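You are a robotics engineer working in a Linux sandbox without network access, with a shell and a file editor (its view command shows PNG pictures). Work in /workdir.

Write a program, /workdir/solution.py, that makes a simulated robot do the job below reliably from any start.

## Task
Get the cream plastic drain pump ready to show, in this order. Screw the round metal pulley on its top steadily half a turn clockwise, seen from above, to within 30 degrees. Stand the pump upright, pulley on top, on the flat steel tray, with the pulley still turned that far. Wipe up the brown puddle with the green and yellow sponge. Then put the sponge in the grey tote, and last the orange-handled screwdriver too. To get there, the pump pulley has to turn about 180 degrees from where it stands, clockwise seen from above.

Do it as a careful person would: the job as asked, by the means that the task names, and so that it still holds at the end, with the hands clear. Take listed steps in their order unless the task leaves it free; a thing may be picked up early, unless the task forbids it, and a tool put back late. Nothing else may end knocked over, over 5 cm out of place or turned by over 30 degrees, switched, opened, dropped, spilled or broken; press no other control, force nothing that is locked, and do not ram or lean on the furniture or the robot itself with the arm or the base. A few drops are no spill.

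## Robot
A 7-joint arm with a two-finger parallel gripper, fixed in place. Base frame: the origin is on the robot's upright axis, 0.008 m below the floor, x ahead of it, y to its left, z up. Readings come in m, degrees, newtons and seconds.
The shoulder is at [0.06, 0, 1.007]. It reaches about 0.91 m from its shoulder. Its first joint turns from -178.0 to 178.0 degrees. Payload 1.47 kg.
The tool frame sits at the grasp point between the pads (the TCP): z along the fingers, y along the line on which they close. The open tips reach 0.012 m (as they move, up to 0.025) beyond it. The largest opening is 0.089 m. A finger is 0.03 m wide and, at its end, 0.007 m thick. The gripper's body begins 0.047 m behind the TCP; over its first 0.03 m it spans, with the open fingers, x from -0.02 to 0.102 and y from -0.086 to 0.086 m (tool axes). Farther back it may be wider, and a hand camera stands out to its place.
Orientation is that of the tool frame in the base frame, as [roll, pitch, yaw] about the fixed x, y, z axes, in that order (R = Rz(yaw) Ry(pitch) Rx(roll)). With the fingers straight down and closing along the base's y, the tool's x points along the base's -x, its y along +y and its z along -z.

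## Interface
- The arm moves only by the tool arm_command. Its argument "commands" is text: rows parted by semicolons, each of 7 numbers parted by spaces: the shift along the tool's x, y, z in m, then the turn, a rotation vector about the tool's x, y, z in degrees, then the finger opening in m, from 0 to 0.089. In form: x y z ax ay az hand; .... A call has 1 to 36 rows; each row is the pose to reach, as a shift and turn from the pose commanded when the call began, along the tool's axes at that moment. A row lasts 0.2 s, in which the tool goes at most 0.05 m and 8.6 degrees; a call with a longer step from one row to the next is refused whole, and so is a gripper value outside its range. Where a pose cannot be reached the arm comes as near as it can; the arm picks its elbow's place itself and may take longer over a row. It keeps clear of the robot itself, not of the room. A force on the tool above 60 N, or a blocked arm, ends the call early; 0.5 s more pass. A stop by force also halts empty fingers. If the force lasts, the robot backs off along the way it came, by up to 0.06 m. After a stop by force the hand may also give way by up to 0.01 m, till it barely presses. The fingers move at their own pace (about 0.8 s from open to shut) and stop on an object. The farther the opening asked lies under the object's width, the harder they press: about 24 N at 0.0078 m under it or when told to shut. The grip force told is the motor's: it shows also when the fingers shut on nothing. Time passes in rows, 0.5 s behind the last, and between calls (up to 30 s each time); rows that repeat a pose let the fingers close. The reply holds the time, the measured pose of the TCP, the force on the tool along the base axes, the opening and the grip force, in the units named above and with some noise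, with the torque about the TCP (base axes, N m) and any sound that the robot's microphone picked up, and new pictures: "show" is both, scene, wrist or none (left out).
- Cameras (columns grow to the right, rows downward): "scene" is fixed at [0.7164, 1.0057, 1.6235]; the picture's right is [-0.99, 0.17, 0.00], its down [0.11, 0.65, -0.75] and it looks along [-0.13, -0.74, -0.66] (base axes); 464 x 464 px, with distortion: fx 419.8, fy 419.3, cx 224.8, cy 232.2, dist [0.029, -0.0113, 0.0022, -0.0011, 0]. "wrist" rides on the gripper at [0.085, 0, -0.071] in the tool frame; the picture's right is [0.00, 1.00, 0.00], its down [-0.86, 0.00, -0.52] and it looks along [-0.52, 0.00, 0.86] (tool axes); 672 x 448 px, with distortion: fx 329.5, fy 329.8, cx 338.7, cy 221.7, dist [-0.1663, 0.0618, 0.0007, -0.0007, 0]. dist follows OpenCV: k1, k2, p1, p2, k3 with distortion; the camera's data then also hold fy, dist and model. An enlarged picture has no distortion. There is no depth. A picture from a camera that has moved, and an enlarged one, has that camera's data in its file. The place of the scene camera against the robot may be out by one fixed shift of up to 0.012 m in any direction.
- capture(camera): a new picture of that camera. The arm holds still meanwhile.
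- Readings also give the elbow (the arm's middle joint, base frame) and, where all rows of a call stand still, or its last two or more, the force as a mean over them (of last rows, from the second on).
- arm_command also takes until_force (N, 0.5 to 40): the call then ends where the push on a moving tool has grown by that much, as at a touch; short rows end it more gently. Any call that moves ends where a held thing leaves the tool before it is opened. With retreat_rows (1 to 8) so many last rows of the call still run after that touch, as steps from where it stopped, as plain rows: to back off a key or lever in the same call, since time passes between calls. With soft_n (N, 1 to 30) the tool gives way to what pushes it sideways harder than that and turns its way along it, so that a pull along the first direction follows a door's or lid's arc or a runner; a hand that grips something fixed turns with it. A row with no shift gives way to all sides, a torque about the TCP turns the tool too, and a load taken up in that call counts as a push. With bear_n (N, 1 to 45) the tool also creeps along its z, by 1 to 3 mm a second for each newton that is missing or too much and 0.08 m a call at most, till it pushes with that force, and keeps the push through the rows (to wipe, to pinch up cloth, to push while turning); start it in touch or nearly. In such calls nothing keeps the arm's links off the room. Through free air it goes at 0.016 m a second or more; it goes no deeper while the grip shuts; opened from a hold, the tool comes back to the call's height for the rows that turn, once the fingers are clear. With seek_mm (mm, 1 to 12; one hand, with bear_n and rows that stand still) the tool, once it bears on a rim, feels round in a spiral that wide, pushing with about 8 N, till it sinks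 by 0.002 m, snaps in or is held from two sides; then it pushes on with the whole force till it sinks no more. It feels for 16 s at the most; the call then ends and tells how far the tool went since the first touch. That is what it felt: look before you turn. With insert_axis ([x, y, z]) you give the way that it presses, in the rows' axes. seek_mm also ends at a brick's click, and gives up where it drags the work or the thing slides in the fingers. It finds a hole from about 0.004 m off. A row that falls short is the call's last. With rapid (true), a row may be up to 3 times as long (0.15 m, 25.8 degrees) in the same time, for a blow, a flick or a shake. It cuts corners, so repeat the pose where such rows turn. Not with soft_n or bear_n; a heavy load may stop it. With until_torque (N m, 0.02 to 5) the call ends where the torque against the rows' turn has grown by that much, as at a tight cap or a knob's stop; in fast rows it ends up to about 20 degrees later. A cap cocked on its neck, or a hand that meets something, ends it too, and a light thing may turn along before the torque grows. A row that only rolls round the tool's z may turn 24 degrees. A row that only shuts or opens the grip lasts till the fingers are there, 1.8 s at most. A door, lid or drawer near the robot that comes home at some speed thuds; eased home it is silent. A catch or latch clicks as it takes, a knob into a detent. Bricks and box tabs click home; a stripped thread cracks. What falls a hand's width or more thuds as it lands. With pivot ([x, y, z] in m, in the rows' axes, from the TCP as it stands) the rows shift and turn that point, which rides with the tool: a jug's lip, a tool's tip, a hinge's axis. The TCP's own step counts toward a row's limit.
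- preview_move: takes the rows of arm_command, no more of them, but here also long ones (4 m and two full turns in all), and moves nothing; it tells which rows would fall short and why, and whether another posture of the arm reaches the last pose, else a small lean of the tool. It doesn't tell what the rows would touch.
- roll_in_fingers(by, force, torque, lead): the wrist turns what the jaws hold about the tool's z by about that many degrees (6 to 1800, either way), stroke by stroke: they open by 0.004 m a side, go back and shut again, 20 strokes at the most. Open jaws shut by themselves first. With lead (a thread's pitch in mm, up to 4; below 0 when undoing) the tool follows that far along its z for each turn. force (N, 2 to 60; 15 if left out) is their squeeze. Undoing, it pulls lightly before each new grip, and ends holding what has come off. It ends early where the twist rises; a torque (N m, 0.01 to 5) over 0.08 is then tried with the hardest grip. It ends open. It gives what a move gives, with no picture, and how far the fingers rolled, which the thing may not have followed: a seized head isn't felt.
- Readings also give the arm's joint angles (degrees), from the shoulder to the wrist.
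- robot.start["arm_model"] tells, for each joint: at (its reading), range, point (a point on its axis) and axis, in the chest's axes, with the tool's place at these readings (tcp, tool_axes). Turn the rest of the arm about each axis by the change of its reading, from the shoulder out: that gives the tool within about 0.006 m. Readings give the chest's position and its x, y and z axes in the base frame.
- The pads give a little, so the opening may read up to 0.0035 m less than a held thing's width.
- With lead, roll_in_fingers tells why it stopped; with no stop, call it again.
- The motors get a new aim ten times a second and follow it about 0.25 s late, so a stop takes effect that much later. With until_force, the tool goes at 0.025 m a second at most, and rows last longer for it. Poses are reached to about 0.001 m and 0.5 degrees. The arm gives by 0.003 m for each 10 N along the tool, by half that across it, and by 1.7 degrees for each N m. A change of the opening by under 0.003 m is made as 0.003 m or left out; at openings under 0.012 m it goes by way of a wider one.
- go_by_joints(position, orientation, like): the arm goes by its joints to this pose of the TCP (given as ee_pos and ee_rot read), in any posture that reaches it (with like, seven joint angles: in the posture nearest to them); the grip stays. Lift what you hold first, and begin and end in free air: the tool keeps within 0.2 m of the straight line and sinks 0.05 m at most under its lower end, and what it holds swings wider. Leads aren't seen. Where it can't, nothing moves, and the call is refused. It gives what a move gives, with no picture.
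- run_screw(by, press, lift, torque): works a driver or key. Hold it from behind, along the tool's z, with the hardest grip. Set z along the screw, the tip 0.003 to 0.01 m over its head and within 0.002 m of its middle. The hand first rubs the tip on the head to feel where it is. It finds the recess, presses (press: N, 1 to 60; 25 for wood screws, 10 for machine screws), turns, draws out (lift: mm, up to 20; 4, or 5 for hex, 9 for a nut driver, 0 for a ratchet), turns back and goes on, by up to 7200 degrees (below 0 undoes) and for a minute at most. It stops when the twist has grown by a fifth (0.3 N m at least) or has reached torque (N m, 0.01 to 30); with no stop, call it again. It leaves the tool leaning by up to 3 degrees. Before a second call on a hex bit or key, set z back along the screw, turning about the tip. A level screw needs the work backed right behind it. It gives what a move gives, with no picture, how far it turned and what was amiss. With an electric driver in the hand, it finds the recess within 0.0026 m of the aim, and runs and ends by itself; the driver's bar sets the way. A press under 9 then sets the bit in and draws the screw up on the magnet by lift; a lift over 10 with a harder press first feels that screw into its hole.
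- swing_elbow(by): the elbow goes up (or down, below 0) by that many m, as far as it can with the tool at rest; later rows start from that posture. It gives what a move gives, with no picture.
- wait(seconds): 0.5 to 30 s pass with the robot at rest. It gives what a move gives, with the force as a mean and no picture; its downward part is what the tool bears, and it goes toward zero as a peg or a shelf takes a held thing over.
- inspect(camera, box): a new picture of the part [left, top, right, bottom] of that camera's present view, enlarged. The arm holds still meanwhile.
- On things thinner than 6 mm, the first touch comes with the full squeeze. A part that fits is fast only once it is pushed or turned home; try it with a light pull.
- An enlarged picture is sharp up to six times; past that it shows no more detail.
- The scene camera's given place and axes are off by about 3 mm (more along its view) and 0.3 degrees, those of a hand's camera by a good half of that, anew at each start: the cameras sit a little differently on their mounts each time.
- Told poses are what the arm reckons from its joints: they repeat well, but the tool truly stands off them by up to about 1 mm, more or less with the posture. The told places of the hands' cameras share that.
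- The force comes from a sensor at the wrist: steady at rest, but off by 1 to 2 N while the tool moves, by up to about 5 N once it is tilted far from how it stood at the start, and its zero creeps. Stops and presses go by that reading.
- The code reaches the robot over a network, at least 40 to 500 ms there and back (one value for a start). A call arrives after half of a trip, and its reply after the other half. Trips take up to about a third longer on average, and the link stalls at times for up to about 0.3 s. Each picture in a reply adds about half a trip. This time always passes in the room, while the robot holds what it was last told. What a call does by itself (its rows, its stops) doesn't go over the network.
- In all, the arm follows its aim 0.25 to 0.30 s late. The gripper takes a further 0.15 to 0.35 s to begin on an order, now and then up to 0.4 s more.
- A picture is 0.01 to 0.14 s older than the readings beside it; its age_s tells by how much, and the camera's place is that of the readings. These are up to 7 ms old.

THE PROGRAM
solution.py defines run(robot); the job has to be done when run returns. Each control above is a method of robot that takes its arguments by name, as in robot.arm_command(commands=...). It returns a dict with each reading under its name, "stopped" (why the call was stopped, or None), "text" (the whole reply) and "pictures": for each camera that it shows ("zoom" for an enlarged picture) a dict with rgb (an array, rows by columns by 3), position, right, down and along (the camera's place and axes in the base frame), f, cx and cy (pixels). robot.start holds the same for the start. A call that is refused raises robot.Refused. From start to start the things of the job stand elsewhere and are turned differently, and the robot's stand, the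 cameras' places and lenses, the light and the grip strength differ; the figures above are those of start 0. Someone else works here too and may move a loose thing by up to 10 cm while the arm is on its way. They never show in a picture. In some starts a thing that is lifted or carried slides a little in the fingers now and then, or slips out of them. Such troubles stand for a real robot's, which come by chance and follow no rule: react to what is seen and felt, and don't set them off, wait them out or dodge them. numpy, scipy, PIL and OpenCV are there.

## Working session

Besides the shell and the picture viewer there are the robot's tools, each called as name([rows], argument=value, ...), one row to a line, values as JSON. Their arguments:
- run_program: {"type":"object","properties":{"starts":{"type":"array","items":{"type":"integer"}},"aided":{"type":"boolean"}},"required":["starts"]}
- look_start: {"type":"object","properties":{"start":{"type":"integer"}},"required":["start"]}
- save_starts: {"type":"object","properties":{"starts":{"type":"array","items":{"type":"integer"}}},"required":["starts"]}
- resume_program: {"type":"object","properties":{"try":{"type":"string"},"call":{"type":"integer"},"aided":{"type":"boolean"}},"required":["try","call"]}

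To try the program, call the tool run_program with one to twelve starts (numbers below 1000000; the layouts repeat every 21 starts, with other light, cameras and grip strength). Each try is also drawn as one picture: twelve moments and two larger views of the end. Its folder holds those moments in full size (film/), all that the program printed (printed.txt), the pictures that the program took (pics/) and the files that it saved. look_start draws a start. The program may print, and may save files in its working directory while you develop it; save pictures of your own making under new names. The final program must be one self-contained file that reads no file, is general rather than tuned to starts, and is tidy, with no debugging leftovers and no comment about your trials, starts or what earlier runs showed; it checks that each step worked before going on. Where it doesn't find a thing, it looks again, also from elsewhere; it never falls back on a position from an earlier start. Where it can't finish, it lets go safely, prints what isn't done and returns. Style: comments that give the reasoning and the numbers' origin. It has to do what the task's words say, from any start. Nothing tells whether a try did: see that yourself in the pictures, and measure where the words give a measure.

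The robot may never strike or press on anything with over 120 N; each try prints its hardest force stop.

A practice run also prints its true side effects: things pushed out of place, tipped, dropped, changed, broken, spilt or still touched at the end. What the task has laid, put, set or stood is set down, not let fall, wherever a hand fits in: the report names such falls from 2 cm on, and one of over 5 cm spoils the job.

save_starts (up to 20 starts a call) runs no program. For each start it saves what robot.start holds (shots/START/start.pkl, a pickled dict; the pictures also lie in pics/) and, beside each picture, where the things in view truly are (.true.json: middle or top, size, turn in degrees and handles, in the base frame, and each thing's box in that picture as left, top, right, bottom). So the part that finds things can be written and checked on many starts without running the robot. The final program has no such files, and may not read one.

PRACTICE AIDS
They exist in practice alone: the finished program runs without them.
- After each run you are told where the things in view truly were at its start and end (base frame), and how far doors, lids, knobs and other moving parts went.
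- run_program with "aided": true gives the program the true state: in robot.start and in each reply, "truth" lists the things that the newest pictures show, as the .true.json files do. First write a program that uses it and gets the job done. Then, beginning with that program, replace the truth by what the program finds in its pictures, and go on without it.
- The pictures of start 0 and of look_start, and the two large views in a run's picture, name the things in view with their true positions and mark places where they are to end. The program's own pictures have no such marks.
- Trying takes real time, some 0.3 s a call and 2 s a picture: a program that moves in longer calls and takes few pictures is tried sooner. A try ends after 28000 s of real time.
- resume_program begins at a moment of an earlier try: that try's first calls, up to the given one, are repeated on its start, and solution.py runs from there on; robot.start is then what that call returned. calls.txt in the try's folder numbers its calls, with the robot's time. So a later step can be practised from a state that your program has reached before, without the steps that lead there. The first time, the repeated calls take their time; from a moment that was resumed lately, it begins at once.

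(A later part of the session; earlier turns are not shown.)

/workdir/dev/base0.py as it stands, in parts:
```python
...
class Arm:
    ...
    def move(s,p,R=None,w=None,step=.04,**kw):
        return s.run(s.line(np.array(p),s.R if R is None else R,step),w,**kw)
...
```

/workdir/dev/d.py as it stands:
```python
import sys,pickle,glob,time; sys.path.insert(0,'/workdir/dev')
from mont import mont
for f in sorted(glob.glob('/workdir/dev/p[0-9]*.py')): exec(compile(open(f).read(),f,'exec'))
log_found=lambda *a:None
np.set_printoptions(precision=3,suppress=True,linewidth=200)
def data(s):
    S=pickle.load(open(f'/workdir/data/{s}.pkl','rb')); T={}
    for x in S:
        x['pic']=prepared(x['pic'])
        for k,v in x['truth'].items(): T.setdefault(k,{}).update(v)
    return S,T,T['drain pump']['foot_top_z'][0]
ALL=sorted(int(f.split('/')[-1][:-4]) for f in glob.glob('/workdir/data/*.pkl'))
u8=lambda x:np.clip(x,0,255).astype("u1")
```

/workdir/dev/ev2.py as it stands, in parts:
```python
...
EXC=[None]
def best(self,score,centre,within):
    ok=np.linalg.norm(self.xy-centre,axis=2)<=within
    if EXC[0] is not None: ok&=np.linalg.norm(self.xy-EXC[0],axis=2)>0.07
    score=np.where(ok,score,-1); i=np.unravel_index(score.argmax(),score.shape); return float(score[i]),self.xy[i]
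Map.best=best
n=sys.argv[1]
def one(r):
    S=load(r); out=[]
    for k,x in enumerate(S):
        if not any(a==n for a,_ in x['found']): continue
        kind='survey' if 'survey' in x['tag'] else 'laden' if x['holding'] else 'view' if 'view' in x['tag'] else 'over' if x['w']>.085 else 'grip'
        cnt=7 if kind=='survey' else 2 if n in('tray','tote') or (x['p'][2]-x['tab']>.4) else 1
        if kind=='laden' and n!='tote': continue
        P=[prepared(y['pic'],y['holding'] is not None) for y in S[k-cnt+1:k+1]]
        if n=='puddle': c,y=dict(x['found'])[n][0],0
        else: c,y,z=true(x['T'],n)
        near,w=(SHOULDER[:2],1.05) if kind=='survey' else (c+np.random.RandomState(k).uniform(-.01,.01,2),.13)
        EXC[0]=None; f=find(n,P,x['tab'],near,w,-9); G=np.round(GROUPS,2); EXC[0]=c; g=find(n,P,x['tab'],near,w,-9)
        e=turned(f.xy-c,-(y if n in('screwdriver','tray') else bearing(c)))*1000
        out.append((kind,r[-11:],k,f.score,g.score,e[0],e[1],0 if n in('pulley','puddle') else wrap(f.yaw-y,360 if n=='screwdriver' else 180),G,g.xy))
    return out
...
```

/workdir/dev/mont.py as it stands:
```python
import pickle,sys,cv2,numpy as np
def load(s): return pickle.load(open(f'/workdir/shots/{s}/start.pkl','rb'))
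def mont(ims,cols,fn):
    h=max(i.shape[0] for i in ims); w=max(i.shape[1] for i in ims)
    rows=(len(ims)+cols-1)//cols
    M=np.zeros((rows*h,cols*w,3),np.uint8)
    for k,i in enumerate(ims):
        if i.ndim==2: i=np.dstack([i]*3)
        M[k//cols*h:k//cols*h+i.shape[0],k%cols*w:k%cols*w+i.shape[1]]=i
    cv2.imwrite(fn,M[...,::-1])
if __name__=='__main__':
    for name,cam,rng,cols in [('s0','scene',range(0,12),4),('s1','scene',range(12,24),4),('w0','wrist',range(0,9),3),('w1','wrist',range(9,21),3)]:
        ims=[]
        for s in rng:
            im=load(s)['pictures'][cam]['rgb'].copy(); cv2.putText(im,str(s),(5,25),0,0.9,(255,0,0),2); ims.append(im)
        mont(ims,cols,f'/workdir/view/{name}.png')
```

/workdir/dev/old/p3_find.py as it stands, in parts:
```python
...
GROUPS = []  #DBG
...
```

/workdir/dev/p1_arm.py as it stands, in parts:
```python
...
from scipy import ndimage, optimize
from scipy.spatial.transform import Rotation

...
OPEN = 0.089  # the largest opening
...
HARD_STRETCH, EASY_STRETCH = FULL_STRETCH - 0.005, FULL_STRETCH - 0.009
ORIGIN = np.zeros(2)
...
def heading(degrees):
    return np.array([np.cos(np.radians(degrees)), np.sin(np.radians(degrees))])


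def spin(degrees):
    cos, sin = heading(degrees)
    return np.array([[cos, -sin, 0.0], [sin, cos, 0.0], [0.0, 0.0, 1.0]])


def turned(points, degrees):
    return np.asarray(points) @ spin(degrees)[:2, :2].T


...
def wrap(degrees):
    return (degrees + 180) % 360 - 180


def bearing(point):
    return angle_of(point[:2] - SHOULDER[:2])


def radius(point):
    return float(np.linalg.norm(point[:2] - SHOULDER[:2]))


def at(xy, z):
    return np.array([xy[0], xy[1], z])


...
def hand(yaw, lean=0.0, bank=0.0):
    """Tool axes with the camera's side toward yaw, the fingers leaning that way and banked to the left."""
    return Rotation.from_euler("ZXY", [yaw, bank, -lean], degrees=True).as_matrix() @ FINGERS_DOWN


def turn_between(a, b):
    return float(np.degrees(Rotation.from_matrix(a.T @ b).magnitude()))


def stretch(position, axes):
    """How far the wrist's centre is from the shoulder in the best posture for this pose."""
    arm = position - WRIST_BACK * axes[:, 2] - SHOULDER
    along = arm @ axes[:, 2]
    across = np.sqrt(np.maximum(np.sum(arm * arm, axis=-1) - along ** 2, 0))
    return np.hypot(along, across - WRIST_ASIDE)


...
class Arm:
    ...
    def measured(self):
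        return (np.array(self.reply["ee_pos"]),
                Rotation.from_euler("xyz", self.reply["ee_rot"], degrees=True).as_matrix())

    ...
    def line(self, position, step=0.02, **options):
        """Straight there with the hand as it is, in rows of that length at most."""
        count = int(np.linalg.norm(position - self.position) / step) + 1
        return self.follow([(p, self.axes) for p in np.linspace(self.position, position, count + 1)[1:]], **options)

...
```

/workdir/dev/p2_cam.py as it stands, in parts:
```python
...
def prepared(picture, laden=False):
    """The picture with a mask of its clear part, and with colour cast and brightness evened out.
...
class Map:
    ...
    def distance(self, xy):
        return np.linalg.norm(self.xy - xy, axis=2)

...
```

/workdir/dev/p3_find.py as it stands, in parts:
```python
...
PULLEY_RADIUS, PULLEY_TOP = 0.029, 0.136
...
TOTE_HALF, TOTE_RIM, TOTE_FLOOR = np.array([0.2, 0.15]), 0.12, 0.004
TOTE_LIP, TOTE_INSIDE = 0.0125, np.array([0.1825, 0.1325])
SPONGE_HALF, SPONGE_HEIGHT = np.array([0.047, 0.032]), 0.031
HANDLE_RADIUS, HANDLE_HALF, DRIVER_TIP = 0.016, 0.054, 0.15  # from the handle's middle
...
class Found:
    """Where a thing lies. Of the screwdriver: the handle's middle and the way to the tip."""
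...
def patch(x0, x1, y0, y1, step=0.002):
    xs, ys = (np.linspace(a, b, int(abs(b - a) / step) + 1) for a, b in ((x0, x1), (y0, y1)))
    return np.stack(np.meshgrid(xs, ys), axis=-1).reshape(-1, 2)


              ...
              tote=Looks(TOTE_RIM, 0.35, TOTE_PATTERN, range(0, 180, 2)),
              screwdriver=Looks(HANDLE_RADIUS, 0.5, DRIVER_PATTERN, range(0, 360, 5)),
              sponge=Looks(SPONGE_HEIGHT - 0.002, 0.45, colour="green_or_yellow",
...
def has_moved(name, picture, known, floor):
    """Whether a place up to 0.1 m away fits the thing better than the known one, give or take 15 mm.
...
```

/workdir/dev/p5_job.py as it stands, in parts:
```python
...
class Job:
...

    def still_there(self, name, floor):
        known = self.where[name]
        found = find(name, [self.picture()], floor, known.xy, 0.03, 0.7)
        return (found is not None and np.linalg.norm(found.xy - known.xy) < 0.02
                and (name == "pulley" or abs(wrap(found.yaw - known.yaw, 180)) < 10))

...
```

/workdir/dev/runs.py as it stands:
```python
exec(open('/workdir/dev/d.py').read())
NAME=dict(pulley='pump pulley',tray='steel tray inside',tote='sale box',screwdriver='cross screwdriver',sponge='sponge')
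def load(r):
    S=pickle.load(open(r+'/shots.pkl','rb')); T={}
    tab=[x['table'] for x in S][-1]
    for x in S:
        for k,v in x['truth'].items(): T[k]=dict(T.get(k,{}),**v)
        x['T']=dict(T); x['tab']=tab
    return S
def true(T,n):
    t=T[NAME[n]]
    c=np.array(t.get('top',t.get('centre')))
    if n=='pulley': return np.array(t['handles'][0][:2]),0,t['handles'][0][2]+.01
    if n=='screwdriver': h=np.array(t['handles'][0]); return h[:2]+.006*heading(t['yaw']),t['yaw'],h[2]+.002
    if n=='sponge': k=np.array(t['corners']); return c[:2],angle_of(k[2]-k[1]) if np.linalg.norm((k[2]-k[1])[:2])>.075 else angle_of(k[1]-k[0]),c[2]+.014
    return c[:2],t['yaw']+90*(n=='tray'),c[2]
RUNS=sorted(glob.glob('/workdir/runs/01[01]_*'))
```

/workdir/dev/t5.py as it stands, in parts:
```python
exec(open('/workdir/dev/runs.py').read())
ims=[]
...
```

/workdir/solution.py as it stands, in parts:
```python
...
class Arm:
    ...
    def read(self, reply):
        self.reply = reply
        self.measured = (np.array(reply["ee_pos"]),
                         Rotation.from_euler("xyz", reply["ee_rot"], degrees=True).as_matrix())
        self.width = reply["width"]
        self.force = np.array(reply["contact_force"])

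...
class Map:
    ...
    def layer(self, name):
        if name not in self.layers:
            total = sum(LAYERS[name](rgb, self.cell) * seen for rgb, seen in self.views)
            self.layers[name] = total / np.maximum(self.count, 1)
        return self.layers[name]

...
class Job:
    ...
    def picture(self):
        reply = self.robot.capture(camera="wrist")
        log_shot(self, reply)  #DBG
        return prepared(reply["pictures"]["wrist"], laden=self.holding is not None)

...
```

```bash
cd /workdir && grep -n "def stain_left" -A22 dev/old/p3_find.py; grep -n "DBG" -B3 -A3 dev/old/p1_arm.py; grep -n "def body_turn" -A14 dev/old/p3_find.py; cat dev/lg.sh dev/sh.py; ls runs | tail -30
```

```text
156:def stain_left(pictures, puddle, table):
157-    chart = Map(pictures, puddle.xy, 0.11, table, 0.001)
158-    index = np.clip(np.round((puddle.points - chart.xy[0, 0]) / chart.cell).astype(int), 0, len(chart.xy) - 1)
159-    dry = np.ones(chart.count.shape, bool)
160-    dry[index[:, 1], index[:, 0]] = False
161-    near = ndimage.distance_transform_edt(dry) * chart.cell < 0.02
162-    print('   unseen', (~dry & (chart.count == 0)).sum())  #DBG
163-    return chart.xy[ndimage.binary_opening(near & (chart.layer("wet") > 0.5))]
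121-                self.settle_on([(self.position, self.axes)] + part)
122-            else:
123-                self.position, self.axes = part[-1]
124:            r = self.reply  #DBG
125:            print('   t=%.1f' % r['clock'], np.round(self.measured[0], 4), 'err', np.round(1000 * (self.measured[0] - self.position), 1), round(turn_between(self.axes, self.measured[1]), 1), 'F', r['contact_force'], 'T', r['wrist_torque'], 'w', r['width'], r['finger_force'], np.round(r['joint angles']).astype(int).tolist(), (stopped or '')[:75], [(k, r[k]) for k in r if k not in self.robot.start and 'allow' not in k and 'stopped' not in k] or '')  #DBG
126-            if stopped:
127-                return stopped
128-        return None
--
166-            orientation=Rotation.from_matrix(axes).as_euler("xyz", degrees=True).tolist(),
167-            like=[bearing(position), 0, 0, 100, 0, 60, 0]))
168-        self.position, self.axes = position, axes
169:        print('   joints', np.round(1000 * (self.measured[0] - self.position), 1), self.reply['joint angles'], self.reply['stopped'])  #DBG
170-
171-    def cramped(self):
172-        joints = np.array(self.reply["joint angles"])
148:def body_turn(before, after):
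149-    turns = np.arange(-180, 180)
150-    overlap = np.array([(np.roll(before, turn, axis=1) * after).sum() for turn in turns])
151-    overlap /= np.linalg.norm(before) * np.linalg.norm(after) + 1e-6
152-    print('   bolts', turns[overlap.argmax()], overlap.max())  #DBG
153-    return float(turns[overlap.argmax()]) if overlap.max() > 0.45 else None
154-
155-
156-def stain_left(pictures, puddle, table):
157-    chart = Map(pictures, puddle.xy, 0.11, table, 0.001)
158-    index = np.clip(np.round((puddle.points - chart.xy[0, 0]) / chart.cell).astype(int), 0, len(chart.xy) - 1)
159-    dry = np.ones(chart.count.shape, bool)
160-    dry[index[:, 1], index[:, 0]] = False
161-    near = ndimage.distance_transform_edt(dry) * chart.cell < 0.02
162-    print('   unseen', (~dry & (chart.count == 0)).sum())  #DBG
#!/bin/bash
# compact log: lg.sh run from_regex to_regex
sed -n "/$2/,/$3/p" /workdir/runs/$1/log.txt | sed -E 's/\[(-?[0-9]+, ){6}-?[0-9]+\]//; s/ +/ /g; s/the force on the tool changed by as much as was/TOUCH/; s/mean force/mf/' | cut -c1-${4:-190}
import sys,pickle,cv2,numpy as np
sys.path.insert(0,'/workdir/dev')
from mont import mont
S=pickle.load(open(f'/workdir/runs/{sys.argv[1]}/shots.pkl','rb'))
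ims=[]
for k in map(int,sys.argv[2:]):
    im=S[k]['pic']['rgb'].copy(); cv2.putText(im,str(k),(5,25),0,0.9,(255,0,0),2); ims.append(im)
mont(ims,2 if len(ims)<=4 else 3,'/workdir/view/a.png')
008_start0
008_start1
008_start10
008_start11
008_start2
008_start3
008_start4
008_start5
008_start6
008_start7
008_start8
008_start9
009_start0
009_start18
010_start0
010_start14
010_start18
010_start5
011_start0
011_start1
011_start11
011_start13
011_start16
011_start2
011_start3
011_start4
011_start6
011_start7
011_start8
011_start9
```

View /workdir/start0/pics/000_scene.png

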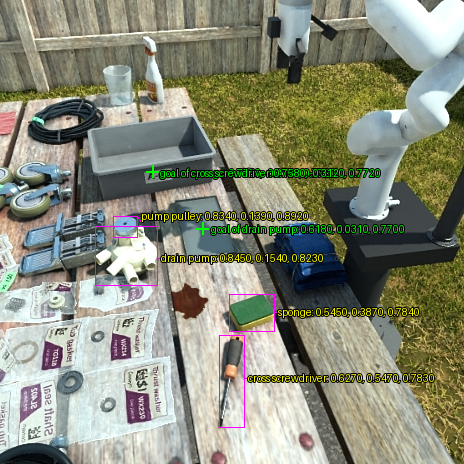

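```bash
cd /workdir && cat >> dev/p3_find.py <<'EOF'


def stain_left(pictures, puddle, table):
    """The square millimetres that are still wet, in the puddle's place or smeared up to 20 mm beyond."""
    chart = Map(pictures, puddle.xy, 0.11, table, 0.001)
    wet = chart.xy[ndimage.binary_opening(chart.layer("wet") > 0.5)]
    return wet[KDTree(puddle.points).query(wet)[0] < 0.02]
EOF
sed -i 's/^from scipy.spatial.transform import Rotation/from scipy.spatial import KDTree\nfrom scipy.spatial.transform import Rotation/' dev/p1_arm.py
cat > dev/p4_plan.py <<'EOF'


# ------------------------------------------------------------------ grips and the room that they need

PAD_WIDTH, PAD_THICK = 0.03, 0.007  # from the robot's description
AMPLE = 0.03  # several times the cameras' error: more room than this is no gain


def cheapest(options):
    """Of pairs of cost and plan, the plan that costs least, or None."""
    return min(options, key=lambda option: option[0])[1] if options else None


def wire(*corners):
    corners = np.array(corners, float)
    return np.vstack([np.linspace(a, b, int(np.linalg.norm(b - a) / 0.015) + 2) for a, b in zip(corners, corners[1:])])


def outline(half_length, half_width):
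    return wire(*np.array([(-1, -1, 0), (1, -1, 0), (1, 1, 0), (-1, 1, 0), (-1, -1, 0)]) * [half_length, half_width, 0])


def tip_reach(opening):
    """How far the tips stand beyond the TCP. They swing on an arc: 0.012 m when open, 0.025 m at most."""
    return np.sqrt(0.055 ** 2 - ((opening - 0.018) / 2) ** 2) - 0.03


def hand_points(opening):
    """The hand's outer edges in the tool frame, after its description and its look in the scene picture."""
    tip, pad = tip_reach(opening), opening / 2 + PAD_THICK
    knuckle = np.interp(opening, [0, 0.03, 0.05, OPEN], [0.054, 0.066, 0.074, 0.086])
    side = np.vstack([
        *(wire((x, pad, tip), (x, pad, tip - 0.04)) for x in (-PAD_WIDTH / 2, PAD_WIDTH / 2)),  # pad
        wire((0, pad + 0.007, tip - 0.008), (0, pad + 0.007, tip - 0.045), (0, knuckle, tip - 0.075)),  # links
        *(wire((0.025 * x, 0.052, -0.047), (0.035 * x, 0.048, -0.15), (0.03 * x, 0.035, -0.26)) for x in (-1, 1)),
        wire((-0.056, 0.02, -0.083), (-0.056, 0.02, -0.12), (-0.04, 0, -0.15), (-0.04, 0, -0.26)),  # body's back
        wire((0.077, 0.014, -0.08), (0.097, 0.014, -0.067), (0.109, 0.014, -0.085))])  # camera
    return np.vstack([side, side * [1, -1, 1]])


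@dataclass
class Block:
    """Something to keep clear of: an upright box, grown by its rounding. If hollow, all that is round it."""
    xy: np.ndarray
    yaw: float
    half: np.ndarray
    top: float
    rounding: float = 0.0
    hollow: bool = False

    def gap(self, points):
        over = np.abs(turned(points[..., :2] - self.xy, -self.yaw)) - self.half
        flat = np.linalg.norm(np.maximum(over, 0), axis=-1) + np.minimum(over.max(axis=-1), 0) - self.rounding
        flat, above = -flat if self.hollow else flat, points[..., 2] - self.top
        return np.hypot(np.maximum(flat, 0), np.maximum(above, 0)) + np.minimum(np.maximum(flat, above), 0)


def clearance(points, blocks):
    return np.min([block.gap(points).min(axis=-1) for block in blocks], axis=0)


def inside(xy, box, half):
    return bool(np.all(np.abs(turned(xy - box.xy, -box.yaw)) <= half))


@dataclass
class Grip:
    """A way to hold a thing. Leaning the fingers away from the robot adds up to 0.15 m of reach."""
    lean: float
    depth: float  # how far the pads reach below the point that they hold
    width: float  # of the thing at that point
    height: float  # of that point over what the thing stands on
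    opening: float  # to get round the thing and to let it go
    bank: float = 0.0
    load: np.ndarray = None  # the thing's outline

    def pose(self, xy, floor, yaw):
        # A leaning pad stands on a corner. The point lies midway on the level line across the pad.
        cos, sin = heading(max(self.lean, 0.1))
        depth = max(self.depth, 0.002)
        front = min(depth * cos / sin, (PAD_WIDTH - depth * sin) / cos)
        ahead = (front - depth * sin / cos) / 2
        seat = (np.array([-PAD_WIDTH / 2, 0, tip_reach(self.width)])
                + ahead * np.array([cos, 0, sin]) + self.depth * np.array([sin, 0, -cos]))
        axes = hand(yaw, self.lean, self.bank)
        return at(xy, floor + self.height) - axes @ seat, axes

    def hand_cloud(self, xy, floor, yaw):
        position, axes = self.pose(xy, floor, yaw)
        return position + hand_points(self.opening) @ axes.T

    def cloud(self, xy, floor, yaw):
        return np.vstack([self.hand_cloud(xy, floor, yaw), at(xy, floor) + self.load @ spin(yaw).T])

    def lowest(self):
        """The hand's least height over the floor, open or shut."""
        position, axes = self.pose(ORIGIN, 0.0, 0.0)
        return min(position[2] + (hand_points(opening) @ axes[2]).min() for opening in (self.opening, self.width))


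@dataclass
class Place:
    """Where and how a thing is taken or left, and the gap that then remains round hand and thing."""
    grip: Grip
    xy: np.ndarray
    floor: float
    yaw: float
    gap: float = 0.0

    def pose(self):
        return self.grip.pose(self.xy, self.floor, self.yaw)

    def cloud(self):
        return self.grip.cloud(self.xy, self.floor, self.yaw)

    def roll(self):
        return abs(wrap(self.yaw - bearing(self.xy)))

    def in_reach(self, limit=HARD_STRETCH, roll=135):
        """The roll is bounded so that the wrist's last joint keeps off its stop."""
        return self.roll() <= roll and stretch(*self.pose()) <= limit

    def cost(self):
        """Room counts; 20 degrees of roll weigh only as much as a millimetre of it."""
        return self.roll() / 2e4 - self.gap


def pulley_grip(lean):
    """By the middle of the pulley's 16 mm rim. A flat hand dips less, to stay over the pump's housing."""
    return Grip(lean, np.interp(lean, [35, 45], [0.02, 0.014]), 2 * PULLEY_RADIUS, PULLEY_TOP - 0.008, 0.08)


def stroke_plan(xy, floor, degrees):
    """A clockwise turn as equal strokes: the first grip, a stroke's size and their number.

    The leaning hand swings round the pulley, which costs reach, so a stroke spans 60 degrees at most.
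    """
    least = int(np.ceil(abs(degrees) / 60))
    for count, lean in product(range(least, 3 * least + 1), range(45, 66, 5)):
        pick = Place(pulley_grip(lean), xy, floor, bearing(xy) + degrees / count / 2)
        if pick.in_reach(EASY_STRETCH):
            return pick, degrees / count, count
    return None


def sponge_pick(sponge, floor, blocks):
    """Across the sponge's width and 9 mm short of its underside, so that only foam meets the table."""
    width, height = 2 * SPONGE_HALF[1], SPONGE_HEIGHT
    if 2 * sponge.half[1] < (width + height) / 2:  # it stands on its edge
        width, height = height, width
    options = []
    for yaw, lean, bank in product((sponge.yaw, sponge.yaw + 180), range(0, 51, 5), (0, -6, 6, -12, 12)):
        # Squeezed to 0.7 of its width, the foam holds with some 5 N and stays flat.
        grip = Grip(lean, 0.011, 0.7 * width, height - 0.011, width + 0.018, bank, outline(*SPONGE_HALF))
        pick = Place(grip, sponge.xy, floor, yaw)
        if pick.in_reach():
            gap = clearance(grip.hand_cloud(pick.xy, floor, yaw), blocks)
            # 6 mm of room come first, then a level hold, then a lean that also reaches puddle and tote.
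            options.append((4000 * max(0.0, 0.006 - gap) + 5 * abs(bank) + abs(lean - 32) + pick.roll() / 30, pick))
    return cheapest(options)


def wipe_path(points, grip, table, blocks):
    """Places to slide the sponge through, so that it covers as many of the points as it can get at.

    It goes in lanes along the line on which the fingers close: so they push it and it cannot be pulled out.
    """
    centre = points.mean(axis=0)
    margin = 0.007  # for the cameras' error, off the sponge's outline and round the other things
    cover = SPONGE_HALF - margin
    options = []
    for roll in range(-90, 91, 15):
        yaw = bearing(centre) + roll
        position, axes = grip.pose(ORIGIN, table, yaw)
        cloud = replace(grip, opening=grip.width + 0.004).cloud(ORIGIN, table, yaw)
        local = turned(points - centre, -yaw)
        middle, half = (local.max(axis=0) + local.min(axis=0)) / 2, np.ptp(local, axis=0) / 2
        # Lanes overlap by half a sponge, and run till its middle is at the puddle's edge.
        spread, swing = max(0.0, half[0] + margin - cover[0]), max(0.025, half[1] - 0.005)
        ys = middle[1] + np.linspace(-swing, swing, 21)
        path, lengths, covered = [], [], np.zeros(len(local), bool)
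        for x in middle[0] + np.linspace(-spread, spread, 1 + int(np.ceil(2 * spread / cover[0]))):
            shifts = np.array([at(centre + turned([x, y], yaw), 0.0) for y in ys])
            labels, runs = ndimage.label((clearance(cloud + shifts[:, None], blocks) > margin)
                                         & (stretch(position + shifts, axes) <= HARD_STRETCH))
            if runs:
                run = np.flatnonzero(labels == 1 + np.bincount(labels)[1:].argmax())
                ends = run[[-1, 0] if len(lengths) % 2 else [0, -1]]
                path += [Place(grip, xy, table, yaw) for xy in shifts[ends, :2]]
                lengths.append(len(run) / len(ys))
                covered |= ((np.abs(local[:, 0] - x) <= cover[0]) & (local[:, 1] >= ys[run[0]] - cover[1])
                            & (local[:, 1] <= ys[run[-1]] + cover[1]))
        if path:
            # Cover counts ten times as much as lanes of full length or a wrist that is not rolled.
            options.append((abs(roll) / 90 - np.mean(lengths) - 10 * covered.mean(), path + path[-2::-1]))
    return cheapest(options)


def tote_places(grip, tote, table, others=()):
    """All places on the tote's floor, 7.5 mm and 10 degrees apart, that the hand can reach and fits in."""
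    blocks = [Block(tote.xy, tote.yaw, TOTE_INSIDE, table + TOTE_RIM, hollow=True), *others]
    x, y = TOTE_INSIDE - SPONGE_HALF[1]
    shifts = np.array([at(xy, 0.0) for xy in tote.xy + turned(patch(-x, x, -y, y, 0.0075), tote.yaw)])
    grip, floor = replace(grip, bank=0.0), table + TOTE_FLOOR
    places = []
    for yaw in bearing(tote.xy) + np.arange(-70, 71, 10):
        position, axes = grip.pose(ORIGIN, floor, yaw)
        near = shifts[stretch(position + shifts, axes) <= HARD_STRETCH]
        if len(near):
            gaps = clearance(grip.cloud(ORIGIN, floor, yaw) + near[:, None], blocks)
            places += [Place(grip, shift[:2], floor, yaw, gap) for shift, gap in zip(near, gaps) if gap > 0.002]
    return places


def sponge_place(grip, tote, table):
    """A place in the tote that leaves room for the screwdriver: only a corner may be within reach."""
    def roomy(places):
        """Up to 250 of the better ones, spread over the whole floor."""
        enough = min(AMPLE, 0.4 * max((place.gap for place in places), default=0.0))
        places = sorted((place for place in places if place.gap >= enough), key=Place.cost)
        return places[::len(places) // 250 + 1]

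    places = roomy(tote_places(grip, tote, table))
    later = roomy(tote_places(driver_grip(HANDLE_HOLDS[0], 1, 30, 0), tote, table))
    if later:
        clouds, gaps = np.array([place.cloud() for place in later]), [place.gap for place in later]
        for place in places:
            sponge = Block(place.xy, place.yaw, SPONGE_HALF, place.floor + SPONGE_HEIGHT)
            # Brushing the foam by 5 mm does no harm.
            place.gap = min(place.gap, np.minimum(gaps, clearance(clouds, [sponge]) + 0.005).max())
    return min(places, key=Place.cost, default=None)


# Where the screwdriver can be held: the distance from the handle's middle, and the thickness there.
# It is carried by the sleeve, near its balance; end, collar and shaft only serve to draw it nearer.
HANDLE_HOLDS = [(0.0, 0.032), (-0.02, 0.032)]
OTHER_HOLDS = [(-0.035, 0.032), (0.037, 0.025), (0.075, 0.007)]


@lru_cache(maxsize=None)
def driver_grip(hold, sense, lean, bank):
    """With the tip ahead (sense 1) or behind (-1), as deep as leaves 1.5 mm between hand and table."""
    along, thickness = hold
    load = np.vstack([outline(HANDLE_HALF, HANDLE_RADIUS), wire((HANDLE_HALF, 0, 0.012), (DRIVER_TIP, 0, 0.012))])
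    # A banked hand opens less, as its lower finger would otherwise keep the upper one off the handle.
    opening = thickness + np.interp(abs(bank), [0, 20], [0.026, 0.015])
    grip = Grip(lean, 0.0, thickness, HANDLE_RADIUS, opening, bank, (load - [along, 0, 0]) * [sense, 1, 1])
    return replace(grip, depth=(grip.lowest() - 0.0015) / np.cos(np.radians(bank)))


def driver_picks(driver, floor, blocks, holds, most_bank, least_depth, limit=HARD_STRETCH):
    for hold, sense, lean, bank in product(holds, (1, -1), range(0, 56, 5), range(-most_bank, most_bank + 1, 5)):
        grip = driver_grip(hold, sense, lean, bank)
        pick = Place(grip, driver.xy + hold[0] * heading(driver.yaw), floor, driver.yaw + 90 * (1 - sense))
        if grip.depth >= least_depth and pick.in_reach(limit):
            pick.gap = clearance(grip.hand_cloud(pick.xy, floor, pick.yaw), blocks)
            if pick.gap > 0.003:
                yield pick, hold, sense


class DriverPlans:
    """Ways to get the screwdriver into the tote."""

    def __init__(self, tote, table, blocks, in_tote):
        self.tote, self.table, self.blocks, self.in_tote = tote, table, blocks, in_tote
        self.places = {}

    def place(self, *hold_sense_lean):
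        if hold_sense_lean not in self.places:
            places = tote_places(driver_grip(*hold_sense_lean, 0), self.tote, self.table, self.in_tote)
            self.places[hold_sense_lean] = min(places, key=Place.cost, default=None)
        return self.places[hold_sense_lean]

    def carry(self, driver, limit=HARD_STRETCH):
        """A pick and a place with the same lean, the pads at least 8 mm past the handle's widest line."""
        options = []
        for pick, hold, sense in driver_picks(driver, self.table, self.blocks, HANDLE_HOLDS, 15, 0.008, limit):
            place = self.place(hold, sense, pick.grip.lean)
            if place and place.gap > 0.005:
                # All as lengths: room at both ends, a deep hold near the balance, an upright hand.
                worth = (min(place.gap, AMPLE) + min(pick.gap, 0.01) + 2 * pick.grip.depth + hold[0] / 4
                         - pick.grip.lean / 1e4)
                options.append((-worth, (pick, replace(place, grip=replace(pick.grip, bank=0.0)))))
        return cheapest(options)

    def draw(self, driver, toward):
        """For a screwdriver too far off for a firm hold: a pick by the fingertips, the shortest path
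        5 mm over the table to where it can be carried from, and how it lies there."""
        picks = driver_picks(driver, self.table, self.blocks, HANDLE_HOLDS + OTHER_HOLDS, 55, -0.006)
        best = cheapest([(abs(hold[0]) / 50 + pick.grip.lean / 1e5 - min(pick.grip.depth, 0.012), (pick, hold[0]))
                         for pick, hold, _ in picks])
        if not best:
            return None
        (pick, along), way = best, toward - driver.xy
        length = np.linalg.norm(way)
        # A degree of turn moves the shaft by about 1/600 m.
        for share, turn in sorted(product(np.linspace(0, 1, 9), range(-120, 121, 15)),
                                  key=lambda move: move[0] * length + abs(move[1]) / 600):
            path = [Place(pick.grip, driver.xy + k * share * way + along * heading(driver.yaw + k * turn),
                          self.table + 0.005, pick.yaw + k * turn)
                    for k in np.linspace(0, 1, int(max(share * length / 0.012, abs(turn) / 4)) + 2)]
            lying = Found(driver.xy + share * way, driver.yaw + turn)
            # It may roll when it is let go, so 20 mm of reach are kept in hand.
            if (all(place.in_reach(roll=150) for place in path)
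                    and all(clearance(place.cloud(), self.blocks) > 0.005 for place in path[2:])
                    and self.carry(lying, HARD_STRETCH - 0.02)):
                return pick, path, lying
        return None
EOF
cat > dev/dbg.py <<'EOF'


# ---- development logging
import pickle, builtins, traceback
SHOTS=[]; TRUTH={}; GROUPS=[]
_LOG=open('log.txt','w')
def print(*a):
    builtins.print(*a,file=_LOG,flush=True)
    if not str(a[0]).startswith(('   ','Done')): builtins.print(*a)
def tr(r):
    T={}
    for t in r.get('truth') or []: T.setdefault(t['name'],{}).update(t)
    return T
def log_move(a,stopped):
    r=a.reply; m=a.measured()
    print('   t=%.1f' % r['clock'], np.round(m[0], 4), 'err', np.round(1000 * (m[0] - a.position), 1), round(turn_between(a.axes, m[1]), 1), 'F', r['contact_force'], 'T', r['wrist_torque'], 'w', r['width'], r['finger_force'], np.round(r['joint angles']).astype(int).tolist(), (stopped or '')[:75])
def log_shot(job,r):
    T=tr(r); TRUTH.update(T); a=job.arm; m=a.measured()
    SHOTS.append(dict(pic=r['pictures']['wrist'],tag=[f.name for f in traceback.extract_stack() if f.filename.endswith('solution.py')][1:-2],p=m[0],R=m[1],w=a.reply['width'],truth=T,table=job.table,holding=job.holding,where={n:(f.xy,f.yaw) for n,f in job.where.items()},found=[]))
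def log_found(name,f,ok):
    t=TRUTH.get(dict(pulley='pump pulley',tray='steel tray inside',tote='sale box',screwdriver='cross screwdriver',sponge='sponge').get(name),{})
    SHOTS[-1]['found'].append((name,f and (f.xy,f.yaw,f.score)))
    print(('   FOUND #%d' if ok else '   MISSED #%d')%(len(SHOTS)-1),name,f and (np.round(f.xy,4).tolist(),round(f.yaw),round(f.score,2),'' if f.half is None else np.round(f.half,3).tolist()),'true',t.get('handles',t.get('top',t.get('centre'))),t.get('yaw'))
def log_truth(n,k,r=None): return (tr(r) if r else TRUTH).get(n,{}).get(k)
_run=run
def run(robot):
    try: _run(robot)
    finally: pickle.dump(SHOTS,open('shots.pkl','wb'))
EOF
sed -i 's/^log_found=lambda \*a:None/log_found=log_move=lambda *a:None; GROUPS=[]/' dev/d.py
python3 - <<'EOF'
s=open('/workdir/dev/ev2.py').read()
a=s.index('def best('); b=s.index('Map.best=best')
s=s[:a]+'''_best=Map.best
def best(self,score,allowed):
    if EXC[0] is not None and self.cell>.003: allowed=allowed&(self.distance(EXC[0])>0.07)
    return _best(self,score,allowed)
wr=lambda d,p:(d+p/2)%p-p/2
'''+s[b:]
s=s.replace('wrap(f.yaw-y,','wr(f.yaw-y,').replace("if kind=='laden' and n!='tote': continue","if kind not in('survey','view'): continue")
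open('/workdir/dev/ev2.py','w').write(s)
EOF
for t in pulley tray tote sponge puddle; do python3 dev/ev2.py $t; done
```

```text
pulley survey 16 true [0.52 0.54 0.59] false [0.29 0.33 0.38] err med [-0.7  1.   0. ] min [-5.9 -3.5  0. ] max [3.5 5.2 0. ]
      /011_start2 6 [ 0.54  0.38 -0.66 -1.65  0.  ] [0.45 0.45 0.94 0.66 0.  ] [ 0.866 -0.639]
      /011_start8 6 [ 0.54  0.32 -0.67  0.67  0.  ] [0.45 0.47 0.86 0.77 0.  ] [0.27  0.299]
pulley view 94 true [0.59 0.69 0.73] false [0.27 0.36 0.42] err med [0.1 0.9 0. ] min [-3.3 -2.5  0. ] max [1.8 3.7 0. ]
      /011_start1 9 [ 0.69  0.4  -2.47  1.72  0.  ] [0.58 0.79 1.   0.81 0.  ] [0.949 0.133]
      /011_start6 17 [0.72 0.42 0.96 0.76 0.  ] [0.64 0.77 1.   0.83 0.  ] [0.961 0.124]
tray survey 16 true [0.54 0.56 0.63] false [0.27 0.33 0.35] err med [-0.  -0.4 -0.4] min [-4.5 -5.4 -0.8] max [6.1 3.7 0.6]
      011_start11 6 [ 0.57  0.34 -4.07  0.64  0.28] [0.75 0.72 0.46 0.58 0.92 0.  ] [ 0.134 -0.291]
      /010_start5 6 [ 0.61  0.35 -0.03  3.68 -0.29] [0.73 0.66 0.52 0.67 0.94 0.  ] [1.01  0.383]
tray view 57 true [0.36 0.42 0.63] false [0.26 0.34 0.45] err med [ 0.6 -0.5 -0.2] min [-3.3 -2.9 -1.1] max [3.2 5.4 1.3]
      /011_start2 37 [ 0.4   0.33 -2.05 -0.98 -0.55] [0.74 0.68 0.51 0.25 0.6  0.  ] [ 0.664 -0.168]
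      /011_start1 21 [ 0.38  0.28  1.29  4.16 -0.41] [0.43 0.73 0.58 0.25 0.53 0.  ] [0.562 0.103]
tote survey 16 true [0.43 0.44 0.52] false [0.23 0.27 0.3 ] err med [-0.9  0.7 -0.1] min [-5.4 -3.6 -0.5] max [2.8 4.5 0.5]
      010_start14 6 [ 0.43  0.24 -3.06  0.6  -0.51] [0.25 0.68 0.65 0.58 0.85 0.59 0.  ] [0.794 0.316]
      010_start18 6 [ 0.48  0.24  2.84  1.65 -0.15] [0.69 0.32 0.65 0.76 0.83 0.52 0.  ] [ 0.388 -0.685]
tote view 30 true [0.46 0.5  0.56] false [0.28 0.32 0.35] err med [-0.2  1.1 -0.1] min [-3.8 -3.3 -0.5] max [1.6 4.7 0.5]
      /011_start2 42 [ 0.55  0.35  1.13 -1.36 -0.45] [0.67 0.58 0.62 0.51 0.65 0.56 0.  ] [ 0.772 -0.503]
      /011_start9 26 [ 0.46  0.25 -3.83 -0.27 -0.04] [0.6  0.36 0.61 0.58 0.66 0.51 0.  ] [ 0.68 -0.42]
sponge survey 16 true [0.98 1.   1.  ] false [0.   0.   0.42] err med [ 1.   0.7 -0. ] min [-2.2 -4.  -0.8] max [4.6 5.7 0.5]
      /011_start6 6 [ 1.    0.42  2.61 -0.75  0.13] [] [0.133 0.616]
      /011_start8 6 [ 0.98  0.    0.65  1.52 -0.15] [] [0.06 0.  ]
sponge view 35 true [1. 1. 1.] false [0.1  0.21 0.22] err med [-0.3  0.3 -0.2] min [-2.7 -3.1 -1.3] max [1.8 3.5 1.2]
      /010_start0 46 [ 1.    0.22 -0.79 -0.81 -0.15] [] [0.516 0.409]
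      /010_start0 52 [ 1.    0.21 -1.02 -0.7  -0.15] [] [0.54  0.389]
puddle survey 16 true [0.99 1.   1.  ] false [0.17 0.49 0.6 ] err med [1.  0.1 0. ] min [-2.2 -0.8  0. ] max [3.1 0.8 0. ]
      /011_start7 6 [ 1.    0.6  -0.02  0.22  0.  ] [] [0.838 0.574]
      /011_start6 6 [ 1.    0.55 -0.49  0.09  0.  ] [] [ 1.045 -0.111]
puddle view 16 true [1. 1. 1.] false [0.12 0.15 0.15] err med [-0.1  0.   0. ] min [-0.5 -2.3  0. ] max [0.1 2.2 0. ]
      010_start14 26 [ 1.    0.15 -0.    2.19  0.  ] [] [0.33  0.691]
      /011_start2 43 [1.   0.15 0.14 0.11 0.  ] [] [0.784 0.267]
```

```bash
cd /workdir && time python3 dev/ev2.py screwdriver; grep -h bolts runs/011_*/log.txt | awk '{printf "%s/%.2f ", $2,$3}'
```

```text
screwdriver survey 16 true [0.59 0.62 0.64] false [0.41 0.46 0.51] err med [-0.3 -0.2 -1. ] min [-5.9 -2.4 -3.5] max [2.6 3.7 1.6]
      011_start13 6 [ 0.61  0.51 -5.9   0.2   1.64] [0.76 0.85 0.91 0.99 0.57 0.47 0.08] [ 0.619 -0.798]
      /011_start3 6 [ 0.64  0.47  2.62  0.24 -0.9 ] [0.99 0.6  0.82 0.95 0.88 0.49 0.1 ] [ 0.712 -0.742]
screwdriver view 62 true [0.52 0.64 0.77] false [0.34 0.36 0.42] err med [0.1 0.2 0.1] min [-3.  -3.7 -4.1] max [3.8 3.4 3.6]
      011_start13 41 [ 0.52  0.33 -0.08 -1.02 -3.73] [0.94 0.97 1.   0.97 0.91 0.21 0.1 ] [ 0.838 -0.271]
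      /011_start7 28 [ 0.6   0.34 -1.77  2.68 -1.02] [0.96 0.98 0.99 0.99 0.97 0.34 0.15] [0.151 0.804]
-7/0.88 3/0.91 -8/0.99 0/0.99 -8/0.96 0/0.97 -9/0.95 0/0.91 -9/0.97 0/0.94 -4/0.93 -2/0.83 -9/0.95 1/0.96 -8/0.98 -1/0.83 -8/0.97 -1/0.98 -8/0.95 -1/0.92 -9/0.97 1/0.95 -7/0.95 0/0.96 
real	2m48.323s
user	5m9.324s
sys	0m3.271s
```

```bash
cd /workdir && sed -i 's/screwdriver=Looks(HANDLE_RADIUS, 0.5,/screwdriver=Looks(HANDLE_RADIUS, 0.47,/' dev/p3_find.py && cat > dev/ev3.py <<'EOF'
exec(open('/workdir/dev/runs.py').read())
if len(sys.argv)>1: RUNS=sorted(glob.glob('/workdir/runs/'+sys.argv[1]))
import builtins
L=[]
def print(*a): L.append(a)
R={}
for r in RUNS:
    S=load(r)
    for k,x in enumerate(S):
        if 'still_there' not in x['tag']: continue
        n=x['found'][0][0]; xy,yaw=x['where'][n]
        known=Found(xy,yaw,1,turned(patch(-.046,.046,-.031,.031),yaw)+xy)
        c,y,z=true(x['T'],n)
        m=has_moved(n,prepared(x['pic']),known,x['tab'])
        kind='grip' if 'still_there' in S[k-1]['tag'] else 'over'
        d=np.linalg.norm(c-xy)
        R.setdefault((n,kind),[]).append((int(np.linalg.norm(L[-1][2])),L[-1][3]))
        if m or d>.012: builtins.print(r[-11:],k,n,kind,m,L[-1][2:],np.round(1000*(c-xy)))
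for k,v in R.items(): builtins.print(k,v)
EOF
python3 dev/ev3.py
```

```text
('pulley', 'over') [(3, 0.81), (0, 0.75), (0, 0.83), (0, 0.8), (3, 0.84), (0, 0.84), (3, 0.85), (0, 0.82), (3, 0.81), (3, 0.75), (0, 0.82), (0, 0.75), (0, 0.77), (0, 0.76), (0, 0.77), (0, 0.77), (0, 0.85), (0, 0.8), (3, 0.81), (0, 0.79), (0, 0.84), (0, 0.8), (0, 0.82), (0, 0.72), (3, 0.83), (0, 0.82), (0, 0.81), (0, 0.81)]
('pulley', 'grip') [(3, 0.75), (3, 0.67), (0, 0.77), (0, 0.74), (0, 0.73), (3, 0.74), (0, 0.77), (0, 0.71), (0, 0.76), (0, 0.7), (0, 0.72), (0, 0.67), (0, 0.79), (0, 0.73), (0, 0.74), (0, 0.69), (0, 0.77), (0, 0.68), (3, 0.73), (0, 0.65), (3, 0.71), (0, 0.7), (0, 0.68), (0, 0.58)]
('sponge', 'over') [(0, 0.97), (3, 0.98), (0, 0.99), (3, 0.99), (3, 0.99), (3, 0.97), (0, 0.97), (0, 0.97), (0, 0.98), (0, 0.99), (3, 0.98), (0, 0.95)]
('sponge', 'grip') [(0, 0.94), (0, 0.95), (0, 0.96), (3, 0.97), (3, 0.99), (3, 0.94), (0, 0.95), (0, 0.95), (0, 0.95), (0, 0.97), (0, 0.96), (0, 0.91)]
('screwdriver', 'over') [(6, 0.86), (3, 0.92), (6, 0.84), (6, 0.87), (0, 0.94), (3, 0.85), (3, 0.87), (3, 0.88), (3, 0.9), (0, 0.9), (6, 0.71), (0, 0.92), (0, 0.89), (0, 0.89)]
('screwdriver', 'grip') [(6, 0.71), (3, 0.68), (6, 0.76), (0, 0.72), (3, 0.73), (6, 0.71), (4, 0.74), (3, 0.73), (0, 0.71), (3, 0.64), (3, 0.74), (0, 0.73), (3, 0.75)]
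```

```bash
cd /workdir && for r in runs/011_*; do grep -B2 "TURN" $r/log.txt | grep "t=" | grep -v "w 0.0[78]" | sed -E 's/.*F (\[[^]]*\]) T (\[[^]]*\]) w ([0-9.]+ [0-9.]+).*/\1 \2 \3/' | head -3 | tr '\n' '|'; echo; done; python3 - <<'EOF'
exec(open('/workdir/dev/d.py').read())
import json
for s in range(21):
    T={}
    for f in glob.glob(f'/workdir/shots/{s}/pics/*.true.json'):
        j=json.load(open(f))
        for t in (j if isinstance(j,list) else j.get('things',j.get('truth',[]))): T.setdefault(t['name'],{}).update(t)
    t=T.get('steel tray inside')
    if not t: print(s,list(T)); continue
    xy=np.array(t.get('top',t.get('centre'))[:2])
    l=[lean for lean in range(0,66,5) if Place(Grip(lean,0.,.02,0.,.02),xy,.76+.138+.03,bearing(xy)).in_reach(EASY_STRETCH)]
    print(s,round(radius(xy),3),l[0],end=' | ')
EOF
```

```text
[0.1, -0.1, 2.9] [0.17, -0.1, 0.05] 0.0592 24.2|[1.3, 0.3, 2.9] [0.09, 0.06, -0.02] 0.0587 24.4|[-0.1, 0.3, 3.4] [0.11, 0.3, -0.02] 0.0587 23.9|
[0.3, -1.8, 3.1] [0.22, 0.05, 0.16] 0.0591 22.5|[-0.7, -2.0, 3.2] [0.28, 0.06, 0.18] 0.0589 23.4|[0.6, -1.8, 3.0] [0.23, 0.09, 0.19] 0.0589 22.7|
[-2.0, -0.5, 2.8] [-0.04, 0.08, 0.02] 0.0588 28.1|[-2.7, 0.1, 2.6] [0.07, -0.16, 0.04] 0.0592 27.4|[-2.3, 0.6, 3.4] [0.15, 0.08, 0.0] 0.0588 28.0|
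[-1.0, -0.6, 2.6] [0.03, -0.17, 0.08] 0.0592 27.7|[-1.4, -1.3, 2.0] [-0.03, -0.23, 0.1] 0.0582 27.9|[-2.0, 0.7, 2.6] [-0.05, -0.05, 0.07] 0.0592 27.6|
[-0.2, -0.4, 2.5] [0.05, -0.09, -0.01] 0.0588 27.7|[-0.1, 0.2, 2.5] [-0.08, -0.18, 0.01] 0.0585 27.7|[-0.2, -0.3, 2.6] [0.14, 0.02, 0.03] 0.0592 27.9|
[-1.9, -1.8, 3.1] [0.05, 0.0, 0.03] 0.0589 27.3|[-0.2, -0.9, 2.5] [0.13, -0.01, 0.03] 0.0589 27.5|[0.3, -0.8, 2.8] [0.09, 0.08, 0.07] 0.0593 28.2|
[0.3, -0.8, 2.0] [0.0, -0.04, -0.01] 0.0593 27.6|[0.9, -0.6, 1.0] [-0.08, -0.29, -0.01] 0.0583 27.8|[0.6, -0.4, 2.1] [0.04, 0.02, -0.06] 0.0588 27.8|
[0.9, -1.3, 3.8] [0.1, 0.19, 0.06] 0.059 27.2|[-0.4, -2.2, 3.6] [0.36, 0.21, 0.13] 0.0583 27.3|[0.1, 1.7, 3.1] [0.08, 0.18, 0.11] 0.059 27.3|
[2.1, 0.2, 5.2] [0.02, 0.56, -0.16] 0.0593 27.6|[2.3, 0.7, 4.9] [0.05, 0.52, -0.19] 0.0587 28.1|[1.9, 0.1, 4.8] [-0.01, 0.5, -0.12] 0.0587 27.2|
[0.2, 0.3, 3.5] [-0.01, 0.06, 0.0] 0.0589 27.7|[-0.4, 0.2, 2.4] [-0.07, 0.08, -0.08] 0.0583 27.8|[-0.4, -0.2, 2.8] [-0.03, 0.04, -0.06] 0.0591 27.6|
[-1.1, 0.6, 2.2] [-0.11, -0.35, 0.04] 0.0591 27.4|[-2.9, 1.2, 2.5] [-0.05, -0.3, 0.0] 0.0587 27.6|[-2.5, 0.5, 1.2] [-0.05, -0.4, 0.0] 0.0587 28.0|
[2.7, 1.1, 3.4] [-0.12, 0.07, -0.09] 0.0592 24.0|[3.2, 1.3, 4.3] [-0.28, 0.24, -0.09] 0.0589 23.7|[1.9, 2.5, 2.2] [-0.17, 0.08, -0.09] 0.0583 24.4|
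0 0.559 0 | 1 0.606 0 | 2 0.591 0 | 3 0.607 0 | 4 0.589 0 | 5 0.642 0 | 6 0.543 0 | 7 0.613 0 | 8 0.602 0 | 9 0.558 0 | 10 0.573 0 | 11 0.603 0 | 12 0.562 0 | 13 0.596 0 | 14 0.624 0 | 15 0.598 0 | 16 0.618 0 | 17 0.591 0 | 18 0.611 0 | 19 0.595 0 | 20 0.6 0 | 
```

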